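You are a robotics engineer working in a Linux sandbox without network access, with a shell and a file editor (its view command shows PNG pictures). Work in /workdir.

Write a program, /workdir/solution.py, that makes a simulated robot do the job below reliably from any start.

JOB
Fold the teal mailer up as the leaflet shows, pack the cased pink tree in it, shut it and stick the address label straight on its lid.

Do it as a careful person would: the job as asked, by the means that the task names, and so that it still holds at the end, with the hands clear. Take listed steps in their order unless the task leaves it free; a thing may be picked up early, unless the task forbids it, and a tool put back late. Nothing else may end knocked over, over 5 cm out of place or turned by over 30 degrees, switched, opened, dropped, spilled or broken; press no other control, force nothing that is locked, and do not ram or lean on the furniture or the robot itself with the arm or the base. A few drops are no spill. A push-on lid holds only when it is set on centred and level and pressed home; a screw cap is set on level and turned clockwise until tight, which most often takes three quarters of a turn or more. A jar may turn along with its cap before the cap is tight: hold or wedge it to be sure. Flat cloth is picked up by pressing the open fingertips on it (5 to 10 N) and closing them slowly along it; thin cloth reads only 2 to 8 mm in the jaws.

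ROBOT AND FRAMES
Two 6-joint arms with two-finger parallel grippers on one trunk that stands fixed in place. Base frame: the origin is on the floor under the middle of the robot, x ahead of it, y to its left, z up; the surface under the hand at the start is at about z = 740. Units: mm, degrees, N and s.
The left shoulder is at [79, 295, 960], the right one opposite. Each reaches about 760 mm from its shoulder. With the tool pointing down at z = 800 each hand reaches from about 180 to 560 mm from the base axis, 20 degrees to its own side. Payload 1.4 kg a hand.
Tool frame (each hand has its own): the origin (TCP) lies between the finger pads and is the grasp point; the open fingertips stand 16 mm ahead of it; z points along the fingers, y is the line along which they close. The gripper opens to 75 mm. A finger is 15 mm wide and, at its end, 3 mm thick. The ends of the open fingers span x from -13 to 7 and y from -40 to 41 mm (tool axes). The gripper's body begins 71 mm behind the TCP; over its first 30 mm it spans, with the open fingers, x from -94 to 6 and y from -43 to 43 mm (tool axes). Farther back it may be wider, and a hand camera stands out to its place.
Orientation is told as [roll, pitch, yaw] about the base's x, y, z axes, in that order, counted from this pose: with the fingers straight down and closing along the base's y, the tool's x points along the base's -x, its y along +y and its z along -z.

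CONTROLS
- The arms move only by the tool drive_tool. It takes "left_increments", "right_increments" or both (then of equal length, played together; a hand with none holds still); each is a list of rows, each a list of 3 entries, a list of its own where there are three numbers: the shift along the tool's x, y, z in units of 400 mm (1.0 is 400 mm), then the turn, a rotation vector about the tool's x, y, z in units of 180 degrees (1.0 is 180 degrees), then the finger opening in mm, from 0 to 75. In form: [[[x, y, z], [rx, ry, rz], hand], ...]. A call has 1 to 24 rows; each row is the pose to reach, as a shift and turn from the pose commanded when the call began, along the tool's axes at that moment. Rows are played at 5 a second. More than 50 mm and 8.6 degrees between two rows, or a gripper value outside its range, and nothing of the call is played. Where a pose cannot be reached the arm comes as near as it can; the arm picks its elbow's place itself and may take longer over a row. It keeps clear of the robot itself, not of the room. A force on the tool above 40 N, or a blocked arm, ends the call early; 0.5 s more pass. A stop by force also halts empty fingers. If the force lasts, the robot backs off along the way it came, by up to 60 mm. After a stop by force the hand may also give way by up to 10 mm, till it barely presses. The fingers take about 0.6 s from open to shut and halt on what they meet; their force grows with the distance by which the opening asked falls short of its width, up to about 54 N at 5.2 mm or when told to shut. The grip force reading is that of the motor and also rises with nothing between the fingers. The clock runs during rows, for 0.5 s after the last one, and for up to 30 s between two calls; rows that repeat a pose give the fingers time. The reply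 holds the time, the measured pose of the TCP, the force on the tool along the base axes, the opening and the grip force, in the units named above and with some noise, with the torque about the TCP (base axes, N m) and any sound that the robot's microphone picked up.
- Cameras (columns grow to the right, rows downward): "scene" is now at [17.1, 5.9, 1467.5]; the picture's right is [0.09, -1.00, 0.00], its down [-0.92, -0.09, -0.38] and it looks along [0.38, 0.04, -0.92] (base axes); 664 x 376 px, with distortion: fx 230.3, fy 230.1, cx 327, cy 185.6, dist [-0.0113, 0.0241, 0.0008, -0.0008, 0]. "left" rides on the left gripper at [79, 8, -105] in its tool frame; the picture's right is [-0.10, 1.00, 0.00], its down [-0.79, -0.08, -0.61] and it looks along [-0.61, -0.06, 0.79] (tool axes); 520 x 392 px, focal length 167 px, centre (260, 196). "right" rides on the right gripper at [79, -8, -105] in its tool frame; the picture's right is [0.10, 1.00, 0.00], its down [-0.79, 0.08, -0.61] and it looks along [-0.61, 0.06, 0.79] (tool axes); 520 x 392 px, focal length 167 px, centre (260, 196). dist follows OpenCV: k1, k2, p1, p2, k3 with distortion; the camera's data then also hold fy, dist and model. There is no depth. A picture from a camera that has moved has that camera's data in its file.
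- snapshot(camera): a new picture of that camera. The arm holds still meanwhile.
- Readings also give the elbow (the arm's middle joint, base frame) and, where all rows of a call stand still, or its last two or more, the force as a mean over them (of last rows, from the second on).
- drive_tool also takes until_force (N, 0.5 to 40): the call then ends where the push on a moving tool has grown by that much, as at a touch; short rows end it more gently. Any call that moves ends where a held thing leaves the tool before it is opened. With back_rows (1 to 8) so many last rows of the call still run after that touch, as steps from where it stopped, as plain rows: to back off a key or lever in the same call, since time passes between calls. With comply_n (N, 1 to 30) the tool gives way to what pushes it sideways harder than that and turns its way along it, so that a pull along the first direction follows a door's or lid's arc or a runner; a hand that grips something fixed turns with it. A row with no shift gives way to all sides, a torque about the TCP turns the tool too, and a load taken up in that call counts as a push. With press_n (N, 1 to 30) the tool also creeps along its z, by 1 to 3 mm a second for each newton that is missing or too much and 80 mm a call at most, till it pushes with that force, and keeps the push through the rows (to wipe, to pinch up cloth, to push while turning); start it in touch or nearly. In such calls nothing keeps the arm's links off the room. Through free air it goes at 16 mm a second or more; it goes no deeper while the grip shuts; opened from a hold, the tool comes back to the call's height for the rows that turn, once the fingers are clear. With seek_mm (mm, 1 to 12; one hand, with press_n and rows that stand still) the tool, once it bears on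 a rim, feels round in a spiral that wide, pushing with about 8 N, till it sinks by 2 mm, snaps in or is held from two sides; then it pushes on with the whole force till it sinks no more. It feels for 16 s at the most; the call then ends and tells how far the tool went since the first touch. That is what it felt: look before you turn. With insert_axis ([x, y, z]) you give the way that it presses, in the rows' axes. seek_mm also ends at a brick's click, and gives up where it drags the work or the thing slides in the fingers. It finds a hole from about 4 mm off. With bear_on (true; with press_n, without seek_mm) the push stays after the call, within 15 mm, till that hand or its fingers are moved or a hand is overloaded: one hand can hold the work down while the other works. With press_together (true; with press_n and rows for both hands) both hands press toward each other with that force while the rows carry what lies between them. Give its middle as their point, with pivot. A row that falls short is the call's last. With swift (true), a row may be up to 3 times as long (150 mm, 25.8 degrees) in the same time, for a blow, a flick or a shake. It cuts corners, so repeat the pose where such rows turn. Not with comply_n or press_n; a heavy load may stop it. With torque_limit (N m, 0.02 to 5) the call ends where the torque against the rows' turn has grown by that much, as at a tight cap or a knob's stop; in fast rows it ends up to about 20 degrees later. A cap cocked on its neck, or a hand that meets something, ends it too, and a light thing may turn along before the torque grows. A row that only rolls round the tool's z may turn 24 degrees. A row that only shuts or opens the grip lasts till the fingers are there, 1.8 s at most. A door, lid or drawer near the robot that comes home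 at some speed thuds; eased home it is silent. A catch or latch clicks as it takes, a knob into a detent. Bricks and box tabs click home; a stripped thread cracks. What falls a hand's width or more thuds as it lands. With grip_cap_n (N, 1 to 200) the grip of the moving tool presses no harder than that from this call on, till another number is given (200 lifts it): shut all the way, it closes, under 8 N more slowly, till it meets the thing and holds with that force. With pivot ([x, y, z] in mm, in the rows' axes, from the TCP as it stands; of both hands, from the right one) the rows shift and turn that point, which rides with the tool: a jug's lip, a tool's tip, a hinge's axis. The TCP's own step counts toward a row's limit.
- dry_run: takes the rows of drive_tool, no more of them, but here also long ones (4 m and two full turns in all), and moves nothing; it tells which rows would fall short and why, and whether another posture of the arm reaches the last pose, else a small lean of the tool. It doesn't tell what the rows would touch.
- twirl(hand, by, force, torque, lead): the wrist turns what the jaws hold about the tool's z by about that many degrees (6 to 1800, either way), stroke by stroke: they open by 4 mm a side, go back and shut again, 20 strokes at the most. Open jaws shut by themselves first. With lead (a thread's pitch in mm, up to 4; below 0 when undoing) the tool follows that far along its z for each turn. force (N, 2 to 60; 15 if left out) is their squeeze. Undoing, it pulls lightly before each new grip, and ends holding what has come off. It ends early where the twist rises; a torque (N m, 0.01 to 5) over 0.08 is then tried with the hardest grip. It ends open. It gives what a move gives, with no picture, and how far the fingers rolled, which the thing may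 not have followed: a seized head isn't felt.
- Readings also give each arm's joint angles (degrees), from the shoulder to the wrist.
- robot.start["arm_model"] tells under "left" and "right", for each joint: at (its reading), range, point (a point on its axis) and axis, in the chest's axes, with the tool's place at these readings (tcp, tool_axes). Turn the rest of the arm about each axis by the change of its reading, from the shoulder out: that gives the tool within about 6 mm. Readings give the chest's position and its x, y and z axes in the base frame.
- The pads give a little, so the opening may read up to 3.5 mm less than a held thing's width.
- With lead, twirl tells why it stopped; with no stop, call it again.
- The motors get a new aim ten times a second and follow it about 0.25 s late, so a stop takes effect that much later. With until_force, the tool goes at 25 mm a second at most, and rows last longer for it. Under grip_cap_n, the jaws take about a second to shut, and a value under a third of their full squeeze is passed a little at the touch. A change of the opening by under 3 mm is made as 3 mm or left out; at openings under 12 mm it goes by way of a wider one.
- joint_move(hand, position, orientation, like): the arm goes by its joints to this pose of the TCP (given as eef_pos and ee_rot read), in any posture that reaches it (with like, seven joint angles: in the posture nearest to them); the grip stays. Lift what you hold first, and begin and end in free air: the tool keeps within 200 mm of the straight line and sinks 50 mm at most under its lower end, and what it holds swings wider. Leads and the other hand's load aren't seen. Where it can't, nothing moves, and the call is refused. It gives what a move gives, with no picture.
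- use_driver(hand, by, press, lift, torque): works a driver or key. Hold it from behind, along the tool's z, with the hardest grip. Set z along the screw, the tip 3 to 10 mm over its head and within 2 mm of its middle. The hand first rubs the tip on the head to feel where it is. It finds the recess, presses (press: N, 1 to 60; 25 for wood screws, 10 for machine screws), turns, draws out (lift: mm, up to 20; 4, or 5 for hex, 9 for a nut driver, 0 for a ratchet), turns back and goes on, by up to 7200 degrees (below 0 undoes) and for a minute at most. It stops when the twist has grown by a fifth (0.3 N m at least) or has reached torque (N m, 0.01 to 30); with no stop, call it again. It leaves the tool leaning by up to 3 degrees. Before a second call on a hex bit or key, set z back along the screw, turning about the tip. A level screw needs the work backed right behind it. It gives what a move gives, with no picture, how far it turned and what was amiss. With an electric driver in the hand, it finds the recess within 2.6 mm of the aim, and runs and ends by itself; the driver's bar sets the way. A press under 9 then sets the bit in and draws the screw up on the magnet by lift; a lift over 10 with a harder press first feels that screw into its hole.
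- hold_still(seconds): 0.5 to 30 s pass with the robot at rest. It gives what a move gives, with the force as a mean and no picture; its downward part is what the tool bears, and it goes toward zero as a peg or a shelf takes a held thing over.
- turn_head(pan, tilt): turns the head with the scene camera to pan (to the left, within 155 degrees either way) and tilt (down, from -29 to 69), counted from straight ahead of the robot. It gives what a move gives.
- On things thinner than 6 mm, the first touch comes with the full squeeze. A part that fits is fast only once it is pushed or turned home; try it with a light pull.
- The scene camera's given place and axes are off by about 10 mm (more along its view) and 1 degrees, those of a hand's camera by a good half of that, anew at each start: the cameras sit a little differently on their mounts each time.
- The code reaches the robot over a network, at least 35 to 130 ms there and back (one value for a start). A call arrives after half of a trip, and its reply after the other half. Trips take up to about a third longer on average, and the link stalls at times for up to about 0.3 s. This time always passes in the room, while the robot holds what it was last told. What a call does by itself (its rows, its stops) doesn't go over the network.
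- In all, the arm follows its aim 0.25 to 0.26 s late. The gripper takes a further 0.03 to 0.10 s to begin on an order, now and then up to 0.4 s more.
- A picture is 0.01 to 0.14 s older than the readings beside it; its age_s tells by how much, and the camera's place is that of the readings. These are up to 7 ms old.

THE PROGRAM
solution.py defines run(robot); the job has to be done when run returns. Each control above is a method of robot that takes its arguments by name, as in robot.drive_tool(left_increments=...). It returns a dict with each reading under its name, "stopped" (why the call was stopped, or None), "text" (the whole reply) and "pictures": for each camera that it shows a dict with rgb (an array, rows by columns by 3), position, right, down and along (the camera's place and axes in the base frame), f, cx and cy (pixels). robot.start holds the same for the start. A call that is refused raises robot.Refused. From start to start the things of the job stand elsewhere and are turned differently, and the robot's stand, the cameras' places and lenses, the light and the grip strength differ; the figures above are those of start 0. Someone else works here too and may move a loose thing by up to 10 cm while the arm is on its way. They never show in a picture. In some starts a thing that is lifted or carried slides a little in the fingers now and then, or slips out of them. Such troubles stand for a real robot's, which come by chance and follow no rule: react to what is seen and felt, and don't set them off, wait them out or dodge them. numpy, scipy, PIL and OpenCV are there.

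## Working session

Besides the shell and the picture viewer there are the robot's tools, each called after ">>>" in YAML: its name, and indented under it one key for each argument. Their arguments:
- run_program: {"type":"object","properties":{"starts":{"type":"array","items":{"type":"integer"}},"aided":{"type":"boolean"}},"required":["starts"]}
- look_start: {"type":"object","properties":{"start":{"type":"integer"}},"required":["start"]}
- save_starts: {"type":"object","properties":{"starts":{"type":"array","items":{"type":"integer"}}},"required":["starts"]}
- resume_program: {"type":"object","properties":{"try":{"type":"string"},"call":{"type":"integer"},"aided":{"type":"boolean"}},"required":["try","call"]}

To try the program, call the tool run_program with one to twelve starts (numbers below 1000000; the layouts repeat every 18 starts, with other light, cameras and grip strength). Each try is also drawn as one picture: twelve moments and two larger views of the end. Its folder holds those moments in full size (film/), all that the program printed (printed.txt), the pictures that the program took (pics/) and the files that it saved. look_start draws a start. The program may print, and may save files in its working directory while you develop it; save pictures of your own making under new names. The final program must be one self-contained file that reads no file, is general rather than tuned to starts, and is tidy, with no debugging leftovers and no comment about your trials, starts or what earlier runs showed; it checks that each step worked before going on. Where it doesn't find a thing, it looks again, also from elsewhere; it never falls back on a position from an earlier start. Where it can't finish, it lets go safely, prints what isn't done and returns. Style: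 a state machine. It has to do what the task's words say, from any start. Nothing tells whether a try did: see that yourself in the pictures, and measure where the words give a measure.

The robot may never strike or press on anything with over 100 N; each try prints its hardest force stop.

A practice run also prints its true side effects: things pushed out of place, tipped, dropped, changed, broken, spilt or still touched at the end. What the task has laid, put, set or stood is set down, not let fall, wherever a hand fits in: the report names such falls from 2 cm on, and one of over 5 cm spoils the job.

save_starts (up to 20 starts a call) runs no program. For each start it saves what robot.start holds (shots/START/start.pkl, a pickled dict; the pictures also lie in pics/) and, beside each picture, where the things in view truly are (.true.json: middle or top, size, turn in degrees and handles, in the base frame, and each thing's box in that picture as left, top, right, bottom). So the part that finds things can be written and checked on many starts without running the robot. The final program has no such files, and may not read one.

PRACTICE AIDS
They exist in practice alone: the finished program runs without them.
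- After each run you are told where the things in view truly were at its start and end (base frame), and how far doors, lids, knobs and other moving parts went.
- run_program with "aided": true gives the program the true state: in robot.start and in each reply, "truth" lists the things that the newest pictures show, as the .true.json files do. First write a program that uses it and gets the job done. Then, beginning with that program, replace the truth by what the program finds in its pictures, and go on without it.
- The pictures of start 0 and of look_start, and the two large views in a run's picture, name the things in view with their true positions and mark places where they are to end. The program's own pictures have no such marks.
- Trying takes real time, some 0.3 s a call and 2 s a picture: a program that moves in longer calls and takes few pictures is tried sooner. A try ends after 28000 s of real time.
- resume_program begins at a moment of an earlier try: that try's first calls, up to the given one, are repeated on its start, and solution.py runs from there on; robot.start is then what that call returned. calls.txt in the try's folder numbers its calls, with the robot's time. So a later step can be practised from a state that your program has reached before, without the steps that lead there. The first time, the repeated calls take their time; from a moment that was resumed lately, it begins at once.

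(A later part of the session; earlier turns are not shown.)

```bash
cd /workdir; sed -n '735,782p' runs/119_start204/log.txt | cut -c1-330; grep -n -i "pack" runs/119_start204/printed.txt | head
```

```text
658 r [-0.1 -114.5 23.3] err [1.2 -3.4 0.4] rot [-0 -0 -1] F [1 2 -1] gap 22>22.5 0N close_side<fold
659 l [-59.5 32.0 47.2] err [-0.6 -1.8 -1.0] rot [-0 -0 -1] F [0 1 -8] gap 0>2.7 26N close_side<fold
659 r [8.3 -103.9 100.9] err [-0.2 0.5 2.6] rot [-0 -0 0] F [1 0 0] gap 24>22.5 0N close_side<fold
660 LOOK right 0.75 150 0.1s front ?/90 back ?/86 Lfear ?/90 Lbear ?/89 Louter ?/89 Ltop ?/80 Linner ?/100 Rfear ?/90 Rbear ?/90 Router ?/90 Rtop ?/80 Rinner ?/100 box 419 37 7
661 r [-153.9 -462.5 260.9] err [-0.5 3.6 2.9] rot [-0 -1 0] F [3 -6 4] gap 24>22.5 0N travel<park
662 l [-59.2 33.8 47.9] err [-2.2 -1.8 0.6] rot [-0 0 -0] F [4 -1 -1] gap 0>2.7 26N release<leave
663 l [-57.4 34.1 47.7] err [-0.5 -1.6 0.4] rot [-0 -0 -0] F [2 -0 -1] gap 26>25.6 0N release<leave
664 l [-56.9 34.8 99.0] err [0.1 -1.2 -0.3] rot [-0 -0 0] F [1 1 2] gap 26>25.6 0N release<leave
665 l [-50.7 392.8 275.3] err [0.8 -0.9 -1.1] rot [0 -0 -0] F [1 3 4] gap 26>25.6 0N travel<park
668 LOOK scene left right 0.80 961 0.5s front ?/89 back ?/86 Lfear ?/90 Lbear ?/89 Louter ?/89 Ltop ?/80 Linner ?/100 Rfear ?/89 Rbear ?/90 Router ?/89 Rtop ?/80 Rinner ?/100 box 420 36 7
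## 668 close the right side True
## 668 press the right side home True
671 l [-60.6 36.1 102.6] err [0.2 -0.7 -1.1] rot [-0 -0 -0] F [0 -1 -0] gap 26>25.6 0N travel<approach
672 LOOK left 0.76 134 0.2s front ?/89 back ?/86 Lfear ?/90 Lbear ?/89 Louter ?/89 Ltop ?/80 Linner ?/100 Rfear ?/89 Rbear ?/90 Router ?/90 Rtop ?/80 Rinner ?/100 Rwing ?/3 box 420 36 7
673 l [-59.3 35.7 103.1] err [0.7 -1.1 -0.6] rot [-0 -0 -0] F [2 -1 0] gap 26>25.6 0N settle<approach
674 l [-59.7 37.2 52.5] err [-0.2 0.4 0.7] rot [-0 -0 -0] F [3 -2 -1] gap 26>25.6 0N take_card<steer
675 l [-59.7 36.7 51.3] err [-0.2 -0.1 -0.5] rot [-0 -0 0] F [4 -3 -0] gap 12>12.2 0N take_card<steer
676 l [-60.2 37.8 51.3] err [-0.7 1.0 -0.5] rot [-0 -0 0] F [4 -4 -1] gap 0>2.5 53N take_card<steer
677 l [-129.1 -33.5 51.6] err [0.4 1.1 -0.2] rot [-0 -0 -0] F [4 -7 0] gap 0>2.5 52N steer<advance
678 l [-129.2 -35.1 51.7] err [0.3 -0.6 -0.0] rot [-0 0 0] F [3 -7 -0] gap 0>2.5 53N settle<steer
679 l [-129.6 -35.5 52.1] err [-0.0 -1.0 0.4] rot [0 -0 0] F [1 -3 -0] gap 0>2.5 53N settle<steer
680 l [-129.3 -35.2 51.4] err [0.2 -0.7 -0.3] rot [-0 -0 -0] F [2 -3 0] gap 0>2.5 53N settle<steer
681 l [-129.6 -34.7 51.4] err [-0.1 -0.1 -0.4] rot [-0 -0 -0] F [3 -5 1] gap 0>2.5 53N settle<steer
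682 l [-58.8 36.6 51.4] err [0.3 -0.2 0.0] rot [-0 0 -0] F [-1 1 -0] gap 0>2.5 53N release<steer
683 l [-59.0 36.3 50.7] err [0.1 -0.5 -0.6] rot [-0 -0 0] F [1 -1 0] gap 26>26.5 0N release<steer
684 l [-59.9 37.5 101.6] err [-0.6 0.6 -1.7] rot [-0 -0 -0] F [3 -5 3] gap 26>26.5 0N release<steer
685 l [38.5 461.5 275.9] err [-0.6 0.6 -0.5] rot [-0 -0 0] F [1 -1 1] gap 26>26.5 0N travel<park
688 LOOK scene left right 0.80 997 0.5s front ?/90 back ?/86 Lfear ?/90 Lbear ?/89 Louter ?/89 Ltop ?/80 Linner ?/100 Rfear ?/90 Rbear ?/89 Router ?/90 Rtop ?/80 Rinner ?/100 box 361 -38 10
689 l [265.2 194.2 95.7] err [1.2 -1.3 1.4] rot [-0 -0 -0] F [7 -4 1] gap 26>26.5 0N travel<move_case
690 l [263.9 194.7 91.9] err [-0.1 -0.9 -2.4] rot [-0 -0 -0] F [19 -11 4] gap 75>75.0 0N travel<move_case
692 l [285.3 206.0 30.8] err [0.2 -0.9 1.4] rot [-0 -0 -0] F [14 -7 -0] gap 75>75.0 0N move_case<pack
693 l [285.8 205.2 31.6] err [0.8 -1.7 2.2] rot [-0 -0 -0] F [14 -7 -0] gap 0>59.4 15N move_case<pack
694 l [283.3 207.2 43.3] err [-1.8 0.3 -6.1] rot [-0 1 0] F [-5 3 2] gap 0>59.4 15N move_case<pack
695 l [-21.6 18.9 194.8] err [0.0 0.0 0.0] rot [0 -0 -0] F [0 0 0] gap 0>44.5 0N travel<set_down
696 l [286.1 206.7 50.2] err [1.0 -0.3 0.8] rot [0 0 0] F [-23 12 -2] gap 0>0.0 0N travel<set_down
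697 l [284.5 206.9 37.2] err [-0.6 0.0 -0.2] rot [0 -0 0] F [7 -3 -0] gap 0>0.0 0N settle<set_down
698 l [277.9 208.4 18.9] err [-7.1 1.5 -10.5] rot [0 2 -0] F [11 -5 -1] gap 0>0.0 0N set_down<move_case
699 l [277.9 208.3 18.9] err [0.1 -0.1 0.0] rot [-0 -0 0] F [-1 0 -1] gap 0>0.0 0N set_down<move_case
700 l [285.3 207.5 25.5] err [7.4 -0.9 6.6] rot [0 -2 0] F [-18 9 -2] gap 63>63.0 0N set_down<move_case
701 l [284.9 206.8 104.6] err [-0.2 -0.1 0.2] rot [0 -0 -0] F [6 -3 2] gap 63>63.0 0N set_down<move_case
## 701 pack the tree TROUBLE
702 l [40.0 458.1 277.8] err [0.1 -0.9 1.5] rot [0 -0 0] F [-2 2 -1] gap 63>63.0 0N travel<park
705 LOOK scene left right 0.00 0 2.8s front ?/90 back ?/86 Lfear ?/90 Lbear ?/89 Louter ?/89 Ltop ?/80 Linner ?/100 Rfear ?/90 Rbear ?/89 Router ?/90 Rtop ?/80 Rinner ?/100 box 361 -38 10
705 LOOK scene left right 0.01 7 3.2s front ?/90 back ?/86 Lfear ?/90 Lbear ?/89 Louter ?/89 Ltop ?/80 Linner ?/100 Rfear ?/90 Rbear ?/89 Router ?/90 Rtop ?/80 Rinner ?/100 box 150 -95 72
## 707 pack the tree True
## 707 bend the tuck flap TROUBLE
710 LOOK scene left right 0.01 7 3.0s front ?/90 back ?/86 Lfear ?/90 Lbear ?/89 Louter ?/89 Ltop ?/80 Linner ?/100 Rfear ?/90 Rbear ?/89 Router ?/90 Rtop ?/80 Rinner ?/100 box 150 -95 72
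710 LOOK scene left right 0.02 9 2.4s front ?/90 back ?/86 Lfear ?/90 Lbear ?/89 Louter ?/89 Ltop ?/80 Linner ?/100 Rfear ?/90 Rbear ?/89 Router ?/90 Rtop ?/80 Rinner ?/100 box 150 -130 136
55:668-701 [19] pack the tree: TROUBLE |  | est 361 -38 10 78s 471M
56:pack the tree: a move ended early: stopped in row 22 (left hand): the held thing left the tool; the commanded pose is now the measured one
59:705-707 [19] pack the tree: True |  | est 150 -95 72 9s 471M
```

View /workdir/runs/119_start204/film.png

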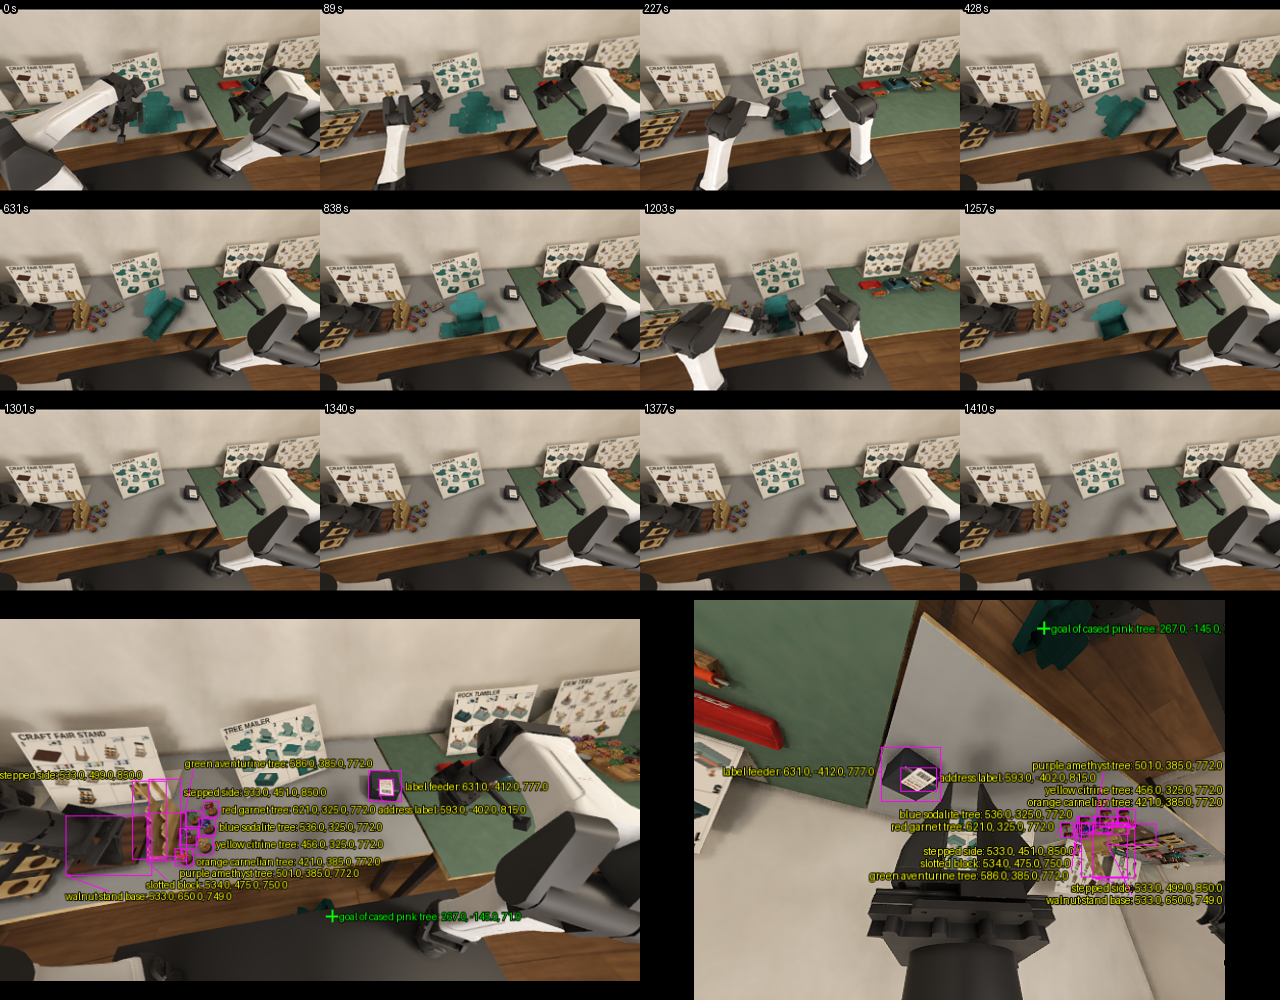

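```bash
cd /workdir; cat src/j_mover.py src/f_plan.py
```

```text
from itertools import chain, product
from h_hands import *

# ---------------------------------------------------------------------------
# Bringing the mailer to where the hands can work on it
# ---------------------------------------------------------------------------

SPACING = np.array([20.0, 20.0, 10.0])
LATTICE = (np.arange(240, 521, SPACING[0]), np.arange(-160, 321, SPACING[1]), np.arange(-180, 180, SPACING[2]))
SPOTS = grid(*LATTICE)
BOXES = on_table(*SPOTS.T)
EFFORT = np.array([1, 1, 2.5])   # mm of a fingertip's way for a mm or a degree of the mailer's
NEAREST = 320                    # nearer to the trunk than this, a hand hardly gets at the front wall
DRAG_POINTS = np.array([(0, 115, CARD), (0, -115, CARD), (-25, 0, CARD), (175, 50, CARD), (175, -50, CARD)])


def difference(spots, start):
    d = spots - start
    return vec(d[..., 0], d[..., 1], wrap(d[..., 2]))


def lattice_links():
    """Pairs of neighbouring spots."""
    index = np.arange(len(SPOTS)).reshape([len(axis) for axis in LATTICE])
    pairs = np.vstack([np.c_[index.ravel(), np.roll(index, step, (0, 1, 2)).ravel()]
                       for step in grid(*3 * [(-1, 0, 1)]).astype(int) if step.any()])
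    return pairs[(abs(difference(SPOTS[pairs[:, 0]], SPOTS[pairs[:, 1]])) <= SPACING).all(1)]


LINKS = lattice_links()


class Option:
    """One way to share a job out: a path for one hand, and makers of paths on which the other could hold the mailer."""

    def __init__(self, hand, side, path, folds, holds=()):
        self.hand, self.side, self.path, self.needs_hold = hand, side, path, bool(holds)
        self.mirror, self.folds, self.makers = SAME_SIDE[OTHER[hand]], folds, holds
        self.sweep = Sweep(path.folds[:, SAME_SIDE[side]][:, self.mirror])

    @cached_property
    def holds(self):
        return [hold for make in self.makers if (hold := make(self.folds[self.mirror], self.sweep))]

    def headroom(self, body, boxes):
        """How far the moving card stays from the plate and the things on the table."""
        points = carry(boxes @ MIRROR[OTHER[self.hand]], self.sweep.points[::-8, ::6].reshape(-1, 3))
        return np.minimum(beyond(PLATE, points), body.room.obstacles(points)).min(-1, initial=99) - 5

    def leeway(self, body, boxes):
        room, other = self.path.leeway(body, self.hand, self.side, boxes), OTHER[self.hand]
        for i in np.flatnonzero(room > 0):
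            room[i] = min(room[i], self.headroom(body, boxes[i]))
        held = np.full(len(boxes), 0.0 if self.needs_hold else 12.0)
        for hold in self.holds:
            short = held < np.minimum(room, 5)
            held[short] = np.maximum(held[short], hold.leeway(body, other, other, boxes[short]))
        return np.minimum(room, held)


class Mover(Hands):
    def overview(self):
        """A picture of the scene with both hands out of the way, and its camera's pose."""
        self.park_both()
        view = self.snapshot('scene')
        return view, self.camera('scene', view)

    def review(self, guesses=()):
        """Look at the mailer, and search the table if it is not where it should be."""
        view, camera = self.overview()
        views = {'scene': view, **{hand: self.snapshot(hand) for hand in SIDE}}
        if not self.look(guesses=guesses, views=views).good:
            found = find_mailer(view, camera, self.belief.folds, self.both_arms(), spot(self.belief.box), 60)
            self.belief.expect_box(found, 8, 4)
            if not self.look(guesses=guesses, views=views).good:
                raise Trouble('the mailer is not to be made out')

    def free_round(self, boxes, folds):
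        """How far the mailer at these poses is from other things, or from tipping off the table."""
        points = apply(folded(folds)[RIM_PANEL[::5]], RIM[::5])
        support = carry(boxes, grid((-25, 25), (-60, 60), [0]))[..., 0].min(-1) - self.room.edge
        parts = (carry(part, points) for part in np.array_split(boxes, 1 + len(boxes) // 1000))
        things = [np.minimum(self.room.obstacles(part), beyond(PLATE, part)).min(-1) for part in parts]
        return np.minimum(np.concatenate(things), support)

    def routes(self):
        """Room round the mailer at each spot, the cost of getting there, and the spot before."""
        free = self.free_round(BOXES, self.belief.folds)
        toll = 1 + 4 * np.exp(-np.maximum(free, -12) / 8) + 1e3 * (free < -8)
        near = norm(difference(SPOTS, spot(self.belief.box)) * EFFORT)
        first = np.flatnonzero(near < near.min() + 20)
        lengths = np.r_[norm(difference(*SPOTS[LINKS.T]) * EFFORT), near[first] + 1]
        sources, targets = np.r_[LINKS[:, 0], 0 * first + len(SPOTS)], np.r_[LINKS[:, 1], first]
        graph = csr_array((lengths * toll[targets], (sources, targets)), 2 * (len(SPOTS) + 1,))
        cost, before = csgraph.dijkstra(graph, indices=len(SPOTS), return_predecessors=True)
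        return free, cost[:-1], before

    def route(self, goal, before):
        """Poses from the present one to a spot, smoothed and evenly spaced."""
        steps = [goal]
        while before[steps[0]] < len(SPOTS):
            steps.insert(0, before[steps[0]])
        spots = np.vstack([spot(self.belief.box), SPOTS[steps]])
        spots[:, 2] = np.unwrap(spots[:, 2], period=360)
        spots[1:-1] = (spots[:-2] + 2 * spots[1:-1] + spots[2:]) / 4
        way = np.r_[0, np.cumsum(norm(np.diff(spots, axis=0) * EFFORT))]
        marks = np.linspace(0, way[-1], int(way[-1] / 35) + 2)
        return on_table(*[np.interp(marks, way, column) for column in spots.T])

    def drag_plans(self, boxes):
        """Plans for a fingertip of each hand on the flat card, well apart, or None."""
        folds, stages = self.belief.folds, np.array([blend(boxes[0], box, 1 / FOLLOWED) for box in (boxes[0], *boxes)])
        tips = carry(boxes, DRAG_POINTS)
        flat = (abs(DRAG_POINTS[:, 0]) < 59) | (self.belief.fold('back') < 4)
        usable = np.flatnonzero(flat & (tips[..., 0].min(0) > self.room.edge + 15))
        awkward = abs(tips[..., 0] - 400).max(0)
        pairs = [(a, b) for a in usable for b in usable if (tips[:, a, 1] - tips[:, b, 1]).min() > 50]
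        pairs.sort(key=lambda p: awkward[list(p)].sum() - 1.5 * norm(DRAG_POINTS[p[0]] - DRAG_POINTS[p[1]]))
        for pair in pairs[:4]:
            plans, others = [], NOBODY
            for hand, point in zip(SIDE, DRAG_POINTS[list(pair)]):
                path = hold_path(folds, [point], ('bottom', 'lid', 'left outer', 'right outer'), 7, 42, len(boxes))
                plans.append(Plan(self, hand, 'left', path, stages, others))
                if plans[-1].slack < 0:
                    break
                others = plans[-1].balls()
            else:
                return plans

    def steer_plan(self, boxes):
        plans = [Plan(self, hand, hand, handle_path(self.folds(hand), len(boxes)), np.concatenate([boxes[:1], boxes]),
                      self.balls(OTHER[hand])) for hand in SIDE]
        return min((plan for plan in plans if plan.slack >= 0), key=lambda plan: plan.cost, default=None)

    def advance(self, boxes):
        """Move the mailer along as much of a route as the hands can follow in one go; tells if that was all of it."""
        upright = self.belief.fold('front') > 60
        for count in range(min(len(boxes), 12 if upright else 5), 1, -1):
            plans = (self.steer_plan if upright else self.drag_plans)(boxes[:count])
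            if plans:
                (self.steer if upright else self.drag)(plans, boxes[1:count])
                return count == len(boxes)
        raise Trouble('no hand can move the mailer')

    def bring(self, goal):
        """Move the mailer to a spot of the lattice, or as near as a few goes bring it."""
        for _ in range(9):
            arrived = self.advance(self.route(goal, self.routes()[2]))
            self.review()
            if arrived and norm(difference(SPOTS[goal], spot(self.belief.box)) * EFFORT) < 18:
                return

    def cast(self, options, box, tolerance):
        """A plan for the working hand, with one for its holder where the option asks for it, or None.
        The holder makes way for the worker if it can, else the worker for the holder."""
        plans = [(Plan(self, option.hand, option.side, option.path, box,
                       NOBODY if option.needs_hold else self.balls(OTHER[option.hand])), option)
                 for option in options if option.headroom(self, box) >= tolerance]
        plans = sorted((pair for pair in plans if pair[0].slack >= tolerance), key=lambda pair: pair[0].cost)
        for worker_yields, (plan, option) in product((False, True), plans):
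            if not option.needs_hold:
                return plan
            hand, worker = OTHER[plan.hand], NOBODY if worker_yields else joined(plan.balls())
            for path in option.holds:
                holder = Plan(self, hand, hand, path, box, (len(path.gaps) - 1) * [NOBODY] + [worker])
                if holder.slack >= tolerance:
                    work = Plan(self, plan.hand, plan.side, plan.path, box, holder.balls()[-1]) if worker_yields else plan
                    if work.slack >= tolerance:
                        work.holder = holder
                        return work

    def ill_luck(self, spots):
        """How often the present job has failed at about these spots."""
        return sum(np.exp(-(norm(difference(spots, bad) * EFFORT) / 60) ** 2) for bad in self.mishaps)

    def best_spot(self, options, later):
        """A spot that suits these options, and as many of the jobs that follow as can share it."""
        free, cost, _ = self.routes()
        spots = np.flatnonzero((free > 8) & (cost < 5e3) & (abs(SPOTS[:, 2]) <= 60))
        rooms = [np.full(len(SPOTS), 99.0)]
        for job in chain([options], later):
            room = np.full(len(SPOTS), -99.0)
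            room[spots] = np.max([option.leeway(self, BOXES[spots]) for option in job], 0)
            spots = spots[room[spots] > 1]
            if not len(spots):
                break
            rooms.append(np.minimum(rooms[-1], room))
        merit = np.sum([np.where(room > 1, 6 + np.minimum(room, 12) / len(rooms), 0) for room in rooms[1:]], 0) - cost / 60
        merit -= 20 * self.ill_luck(SPOTS) + np.maximum(NEAREST - SPOTS[:, 0], 0)
        merit[(rooms[1:] or [0 * cost])[0] <= 1] = -np.inf
        for tolerance in (0, -2):
            left = merit.copy()
            for _ in range(min(100, np.isfinite(merit).sum())):
                goal = left.argmax()
                if self.cast(options, BOXES[goal], tolerance):
                    return goal
                left -= 4 * np.exp(-(norm(difference(SPOTS, SPOTS[goal]) * EFFORT) / 45) ** 2)
                left[goal] = -np.inf
        raise Trouble('there is no place where the hands can do it')

    def arrange(self, options, later=()):
        """A plan for a job; the mailer is first moved if it does not lie well for any of the options,
        or if the job keeps failing where it lies."""
        if self.ill_luck(spot(self.belief.box)) > 1.5:
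            self.bring(self.best_spot(options(), later))
        for tolerance in (-0.5, -2, -2.5):
            plan = self.cast(options(), self.belief.box, tolerance)
            if plan:
                return plan
            self.bring(self.best_spot(options(), later))
        raise Trouble('the mailer does not come to lie where the hands can do it')
from copy import copy
from e_body import *

# ---------------------------------------------------------------------------
# Choosing how a hand is turned. Paths are written for the mailer's left side, in its
# frame; for the right side they are mirrored.
# ---------------------------------------------------------------------------

MIRROR = {'left': np.eye(4), 'right': np.diag([1.0, -1.0, 1.0, 1.0])}
SAME_SIDE = {'left': np.arange(len(PANELS)),
             'right': np.array([INDEX[' '.join(OTHER.get(word, word) for word in p.name.split())] for p in PANELS])}
FINGER_DEPTH = np.tile(16 - FINGER_BALLS[:, 2], 2)
ROOM_NEEDED = np.r_[np.interp(FINGER_DEPTH, (3, 11, 22, 68), (-3, -1.5, 0, 4)), np.full(len(BODY_BALLS), 6),
                    np.full(sum(map(len, ARM_BALLS)), 12)]
ARM_ROOM = (RADII + ROOM_NEEDED)[HAND_BALLS:]
LID_PANELS = [panel for panel, rides in zip(PANELS, RIDES_ON) if rides[INDEX['lid']]]
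TIP_CORNERS = np.array([(x, y, 16.0) for x in (-8, 6) for y in (-1.7, 1.7)])
TURNS = np.array([posed((0, 0, 0), yaw, pitch, roll, at=np.zeros(3))
                  for yaw in range(-180, 180, 15) for pitch in range(-60, 61, 10) for roll in range(-60, 61, 10)
                  if np.hypot(pitch, roll) < 66])


def mirrored(side, poses):
    return MIRROR[side] @ poses @ MIRROR[side]


def pressing(newtons):
    return np.array([0.0, 0.0, -newtons])


def creased(folds, **angles):
    folds = folds.copy()
    for name, angle in angles.items():
        folds[INDEX[name.replace('_', ' ')]] = angle
    return folds


def frame_of(name, folds):
    return folded(folds)[INDEX[name]]


def poking(point, direction, turns=TURNS):
    """Poses of a shut hand, turned every way, whose foremost corner touches a point."""
    corners = carry(turns, TIP_CORNERS)
    depth = corners @ direction
    weight = np.exp(depth - depth.max(-1, keepdims=True))
    middle = (corners * weight[..., None]).sum(-2) / weight.sum(-1, keepdims=True)
    return shift(point - middle - (depth.max(-1) - middle @ direction)[..., None] * direction) @ turns


def crowding(spare):
    return np.exp(-np.maximum(spare, -30) / 3)


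class Sweep:
    """The rims of the panels that move as the creases go through some states, at every moment of the way."""

    CELL, MARGIN = 4.0, 16

    def __init__(self, states):
        self.moves = RIDES_ON @ np.ptp(states, axis=0) > 0
        way, chosen = np.r_[0, np.cumsum(abs(np.diff(states, axis=0)).max(1))], self.moves[RIM_PANEL]
        moments = vec(*[np.interp(np.arange(0, way[-1] + 1.5, 1.5), way, angles) for angles in states.T])
        self.points = np.array([apply(folded(folds)[RIM_PANEL[chosen]], RIM[chosen] + (0, 0, CARD / 2))
                                for folds in moments])
        self.low = self.points.min((0, 1), initial=0) - self.CELL * self.MARGIN

    @cached_property
    def field(self):
        cells = np.rint((self.points.reshape(-1, 3) - self.low) / self.CELL).astype(int)
        empty = np.ones(cells.max(0) + self.MARGIN + 1, bool)
        empty[tuple(cells.T)] = False
        return (self.CELL * ndimage.distance_transform_edt(empty) - CARD / 2).astype(np.float32)

    def distance(self, points):
        cells = np.moveaxis((points - self.low) / self.CELL, -1, 0)
        return ndimage.map_coordinates(self.field, cells, order=1, mode='nearest')


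class Path:
    """Stages of a move, each with the poses that the tool could take (its ways), its opening and the crease
    angles. After the first, the fingers may touch the panels named. A snug path may come that much nearer to the
    card. A free path may change from one way to another. Where the hand presses down, it also exerts the force
    `shove`. A hand that holds the mailer keeps clear, at its last stage, of the sweep that the other hand causes,
    and takes the share `lever` of that hand's push."""

    def __init__(self, stages, touching=(), free=False, bias=0.0, contact=TIP, press=0, shove=(0, 0, 0), sweep=None,
                 snug=0, lever=1):
        poses, gaps, folds = zip(*stages)
        self.poses = np.array(np.broadcast_arrays(*poses)).reshape(len(stages), -1, 4, 4)
        self.gaps, self.folds = np.array(gaps, float), np.array(folds)
        self.touching, self.free, self.contact = touching, free, contact
        self.press, self.presses = np.max(press), np.broadcast_to(press, len(stages))
        self.shove, self.sweep, self.lever, self.renew = np.array(shove, float), sweep, lever, None
        self.crease = np.ptp(self.folds, axis=0).argmax()
        self.slack, self.cost = np.full((2, *self.poses.shape[:2]), -99.0)
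        needed = (RADII + ROOM_NEEDED)[:HAND_BALLS]
        for i, (poses, gap, folds) in enumerate(zip(self.poses, self.gaps, self.folds)):
            centres = hand_balls(poses, gap)
            ways = np.flatnonzero((centres[..., 2] - needed).min(1) > -3)
            centres = centres[ways]
            card = card_distance(folded(folds), centres) + snug
            card[[INDEX[name] for name in touching if i], :, :FINGERS] = 99
            spare = np.minimum(card.min(0), np.minimum(centres[..., 2], self.off_sweep(i, centres)))
            self.slack[i, ways], self.cost[i, ways] = (spare - needed).min(1), crowding(spare - needed).sum(1)
        self.cost += bias
        if not free:
            self.slack[:] = self.slack.min(0)

    def part(self, stages):
        part = copy(self)
        for name in ('poses', 'gaps', 'folds', 'presses', 'slack', 'cost'):
            setattr(part, name, getattr(self, name)[stages].copy())
        return part

    def off_sweep(self, i, points):
        return self.sweep.distance(points) if self.sweep and i == len(self.folds) - 1 else 99

    def surroundings(self, body, hand, side, boxes, i, ways):
        """Joint angles, their margins, the arm's balls and their spare room, for ways of a stage."""
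        q, gap = body.belief.joints(hand, boxes @ mirrored(side, self.poses[i, ways])), self.gaps[i]
        margin = joint_margin(q) - 4
        reached = margin > -3
        centres = body.belief.balls(hand, q[reached], gap)[0]
        spare = np.minimum(body.room.obstacles(centres) - np.maximum(ROOM_NEEDED, 5),
                           beyond(PLATE, centres) - ROOM_NEEDED) - RADII
        local = carry(np.broadcast_to(MIRROR[side] @ inv(boxes), (len(q), 4, 4))[reached], centres[:, HAND_BALLS:])
        spare[:, HAND_BALLS:] = np.minimum(spare[:, HAND_BALLS:], self.off_sweep(i, local) - ARM_ROOM)
        command = q[reached]
        if self.presses[i]:
            force = pressing(self.presses[i]) + (boxes @ MIRROR[side])[..., :3, :3] @ self.shove
            command = loaded(hand, command, TIP, np.broadcast_to(force, (len(q), 3))[reached])
            margin[reached] = np.minimum(margin[reached], joint_margin(command) - 3)
        spare = np.minimum(spare, off_trunk(arm_balls(hand, command, gap)[0]) - RADII - BERTH)
        return q, margin, reached, centres, local, spare

    def leeway(self, body, hand, side, boxes):
        """Roughly, how much room (up to 12) the joints and the surroundings leave for each of many poses of the mailer."""
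        def room(i, which, ways):
            _, margin, reached, _, arm, spare = self.surroundings(body, hand, side, boxes[which], i, ways)
            card = card_distance(folded(self.folds[i]), arm[:, -3:], LID_PANELS).min(0)
            spare[:, -3:] = np.minimum(spare[:, -3:], card - ARM_ROOM[-3:])
            margin[reached] = np.minimum(margin[reached], spare.min(-1, initial=99) / 2)
            return margin

        stages = np.unique(np.rint(np.r_[np.linspace(0, len(self.poses) - 1, 5), 1, self.presses.argmax(),
                                         self.folds.sum(1).argmax()]))
        limit = np.full(len(boxes), 12.0)
        for group in stages.astype(int).reshape((-1, 1) if self.free else (1, -1))[::-1]:
            ways = np.flatnonzero(self.slack[group[0]] >= 0)
            ways, best = ways[::1 + len(ways) // 70], np.zeros(len(boxes))
            for batch in (ways[k::5] for k in range(5)):
                which, way = grid(np.flatnonzero(best < limit), batch).astype(int).T
                margin = limit[which]
                for i in group:
                    hopeful = margin > best[which]
                    which, way, margin = which[hopeful], way[hopeful], margin[hopeful]
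                    for first in range(0, len(which), 5000):
                        part = slice(first, first + 5000)
                        margin[part] = np.minimum(margin[part], room(i, which[part], way[part]))
                np.maximum.at(best, which, margin)
            limit = best
        return limit


class Plan:
    """The best way along a path for a hand and a pose of the mailer; its slack is below 0 where it is too tight."""

    def __init__(self, body, hand, side, path, box, others):
        self.hand, self.side, self.path, self.belief = hand, side, path, body.belief
        self.holder = self.place = None   # the other hand's plan; where a holding hand has taken its stand
        self.slack, self.cost, self.slacks = -99.0, 1e6, np.full(path.slack.shape[1], -99.0)
        slack, cost = np.full(path.slack.shape, -99.0), np.full(path.slack.shape, 1e6)
        q = np.zeros(slack.shape + (6,))
        for i, box in enumerate(np.broadcast_to(box, (len(slack), 4, 4))):
            ways = np.flatnonzero((path.slack[i] > -3) & (path.free or slack[:i].min(0, initial=0) > -3))
            q[i, ways], margin, reached, centres, arm, spare = path.surroundings(body, hand, side, box, i, ways)
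            ways, margin = ways[reached], margin[reached]
            if not len(ways):
                return
            other = ball_distance(centres, *(others[i] if isinstance(others, list) else others))
            spare = np.minimum(spare, other - 10 - RADII - ROOM_NEEDED)
            card = card_distance(folded(path.folds[i]), arm).min(0)
            spare[:, HAND_BALLS:] = np.minimum(spare[:, HAND_BALLS:], card - ARM_ROOM)
            slack[i, ways] = np.minimum(np.minimum(spare.min(1), margin), path.slack[i, ways])
            cost[i, ways] = (path.cost[i, ways] + crowding(spare).sum(1) + crowding(spare.min(1) / 5)
                             + crowding(margin) + 3 * crowding(margin / 2.7)
                             + (slack[i, ways] < 0) * (30 - 40 * slack[i, ways]))
        for pose in body.shunned:
            cost += 3 * np.exp(-(norm(rotvec(inv(pose) @ mirrored(side, path.poses[1]))) / 12) ** 2)
        self.ways = self.smoothest(cost) if path.free else np.full(len(cost), cost.sum(0).argmin())
        stages = np.arange(len(cost))
        self.local, self.q = mirrored(side, path.poses[stages, self.ways]), q[stages, self.ways]
        self.contact = apply(MIRROR[side], np.broadcast_to(path.contact, (cost.shape[1], 3))[self.ways[-1]])
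        self.slack, self.cost, self.slacks = slack[stages, self.ways].min(), cost[stages, self.ways].mean(), slack.min(0)
        if norm(rotvec(inv(self.local[:-1]) @ self.local[1:])).max() > 45 and path.free:
            self.slack = -99.0

    def smoothest(self, cost):
        """The cheapest sequence of ways that turns little from stage to stage."""
        kept = np.argsort(cost, 1)[:, :500]
        turns = [self.path.poses[i, ways, :3, :3].reshape(-1, 9) for i, ways in enumerate(kept)]
        total, back = cost[0, kept[0]], []
        for i in range(1, len(cost)):
            angle = np.degrees(np.arccos(np.clip((turns[i] @ turns[i - 1].T - 1) / 2, -1, 1)))
            sums = total + (angle / 12) ** 2 + 1e3 * (angle > 27)
            back.append(sums.argmin(1))
            total = sums.min(1) + cost[i, kept[i]]
        choice = [total.argmin()]
        for link in back[::-1]:
            choice.append(link[choice[-1]])
        return kept[np.arange(len(cost)), choice[::-1]]

    def refresh(self):
        """Keep the way, but follow the creases as they are now believed to stand."""
        if self.path.renew:
            path = self.path.renew(self.belief.folds[SAME_SIDE[self.side]])
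            self.local = mirrored(self.side, path.poses[np.arange(len(self.ways)), self.ways])

    @property
    def poses(self):
        """The poses in the room, for the place where the mailer is now believed to be."""
        return self.belief.box @ self.local

    def balls(self):
        """The arm's balls at each stage."""
        return [self.belief.balls(self.hand, q, gap) for q, gap in zip(self.q, self.path.gaps)]
```

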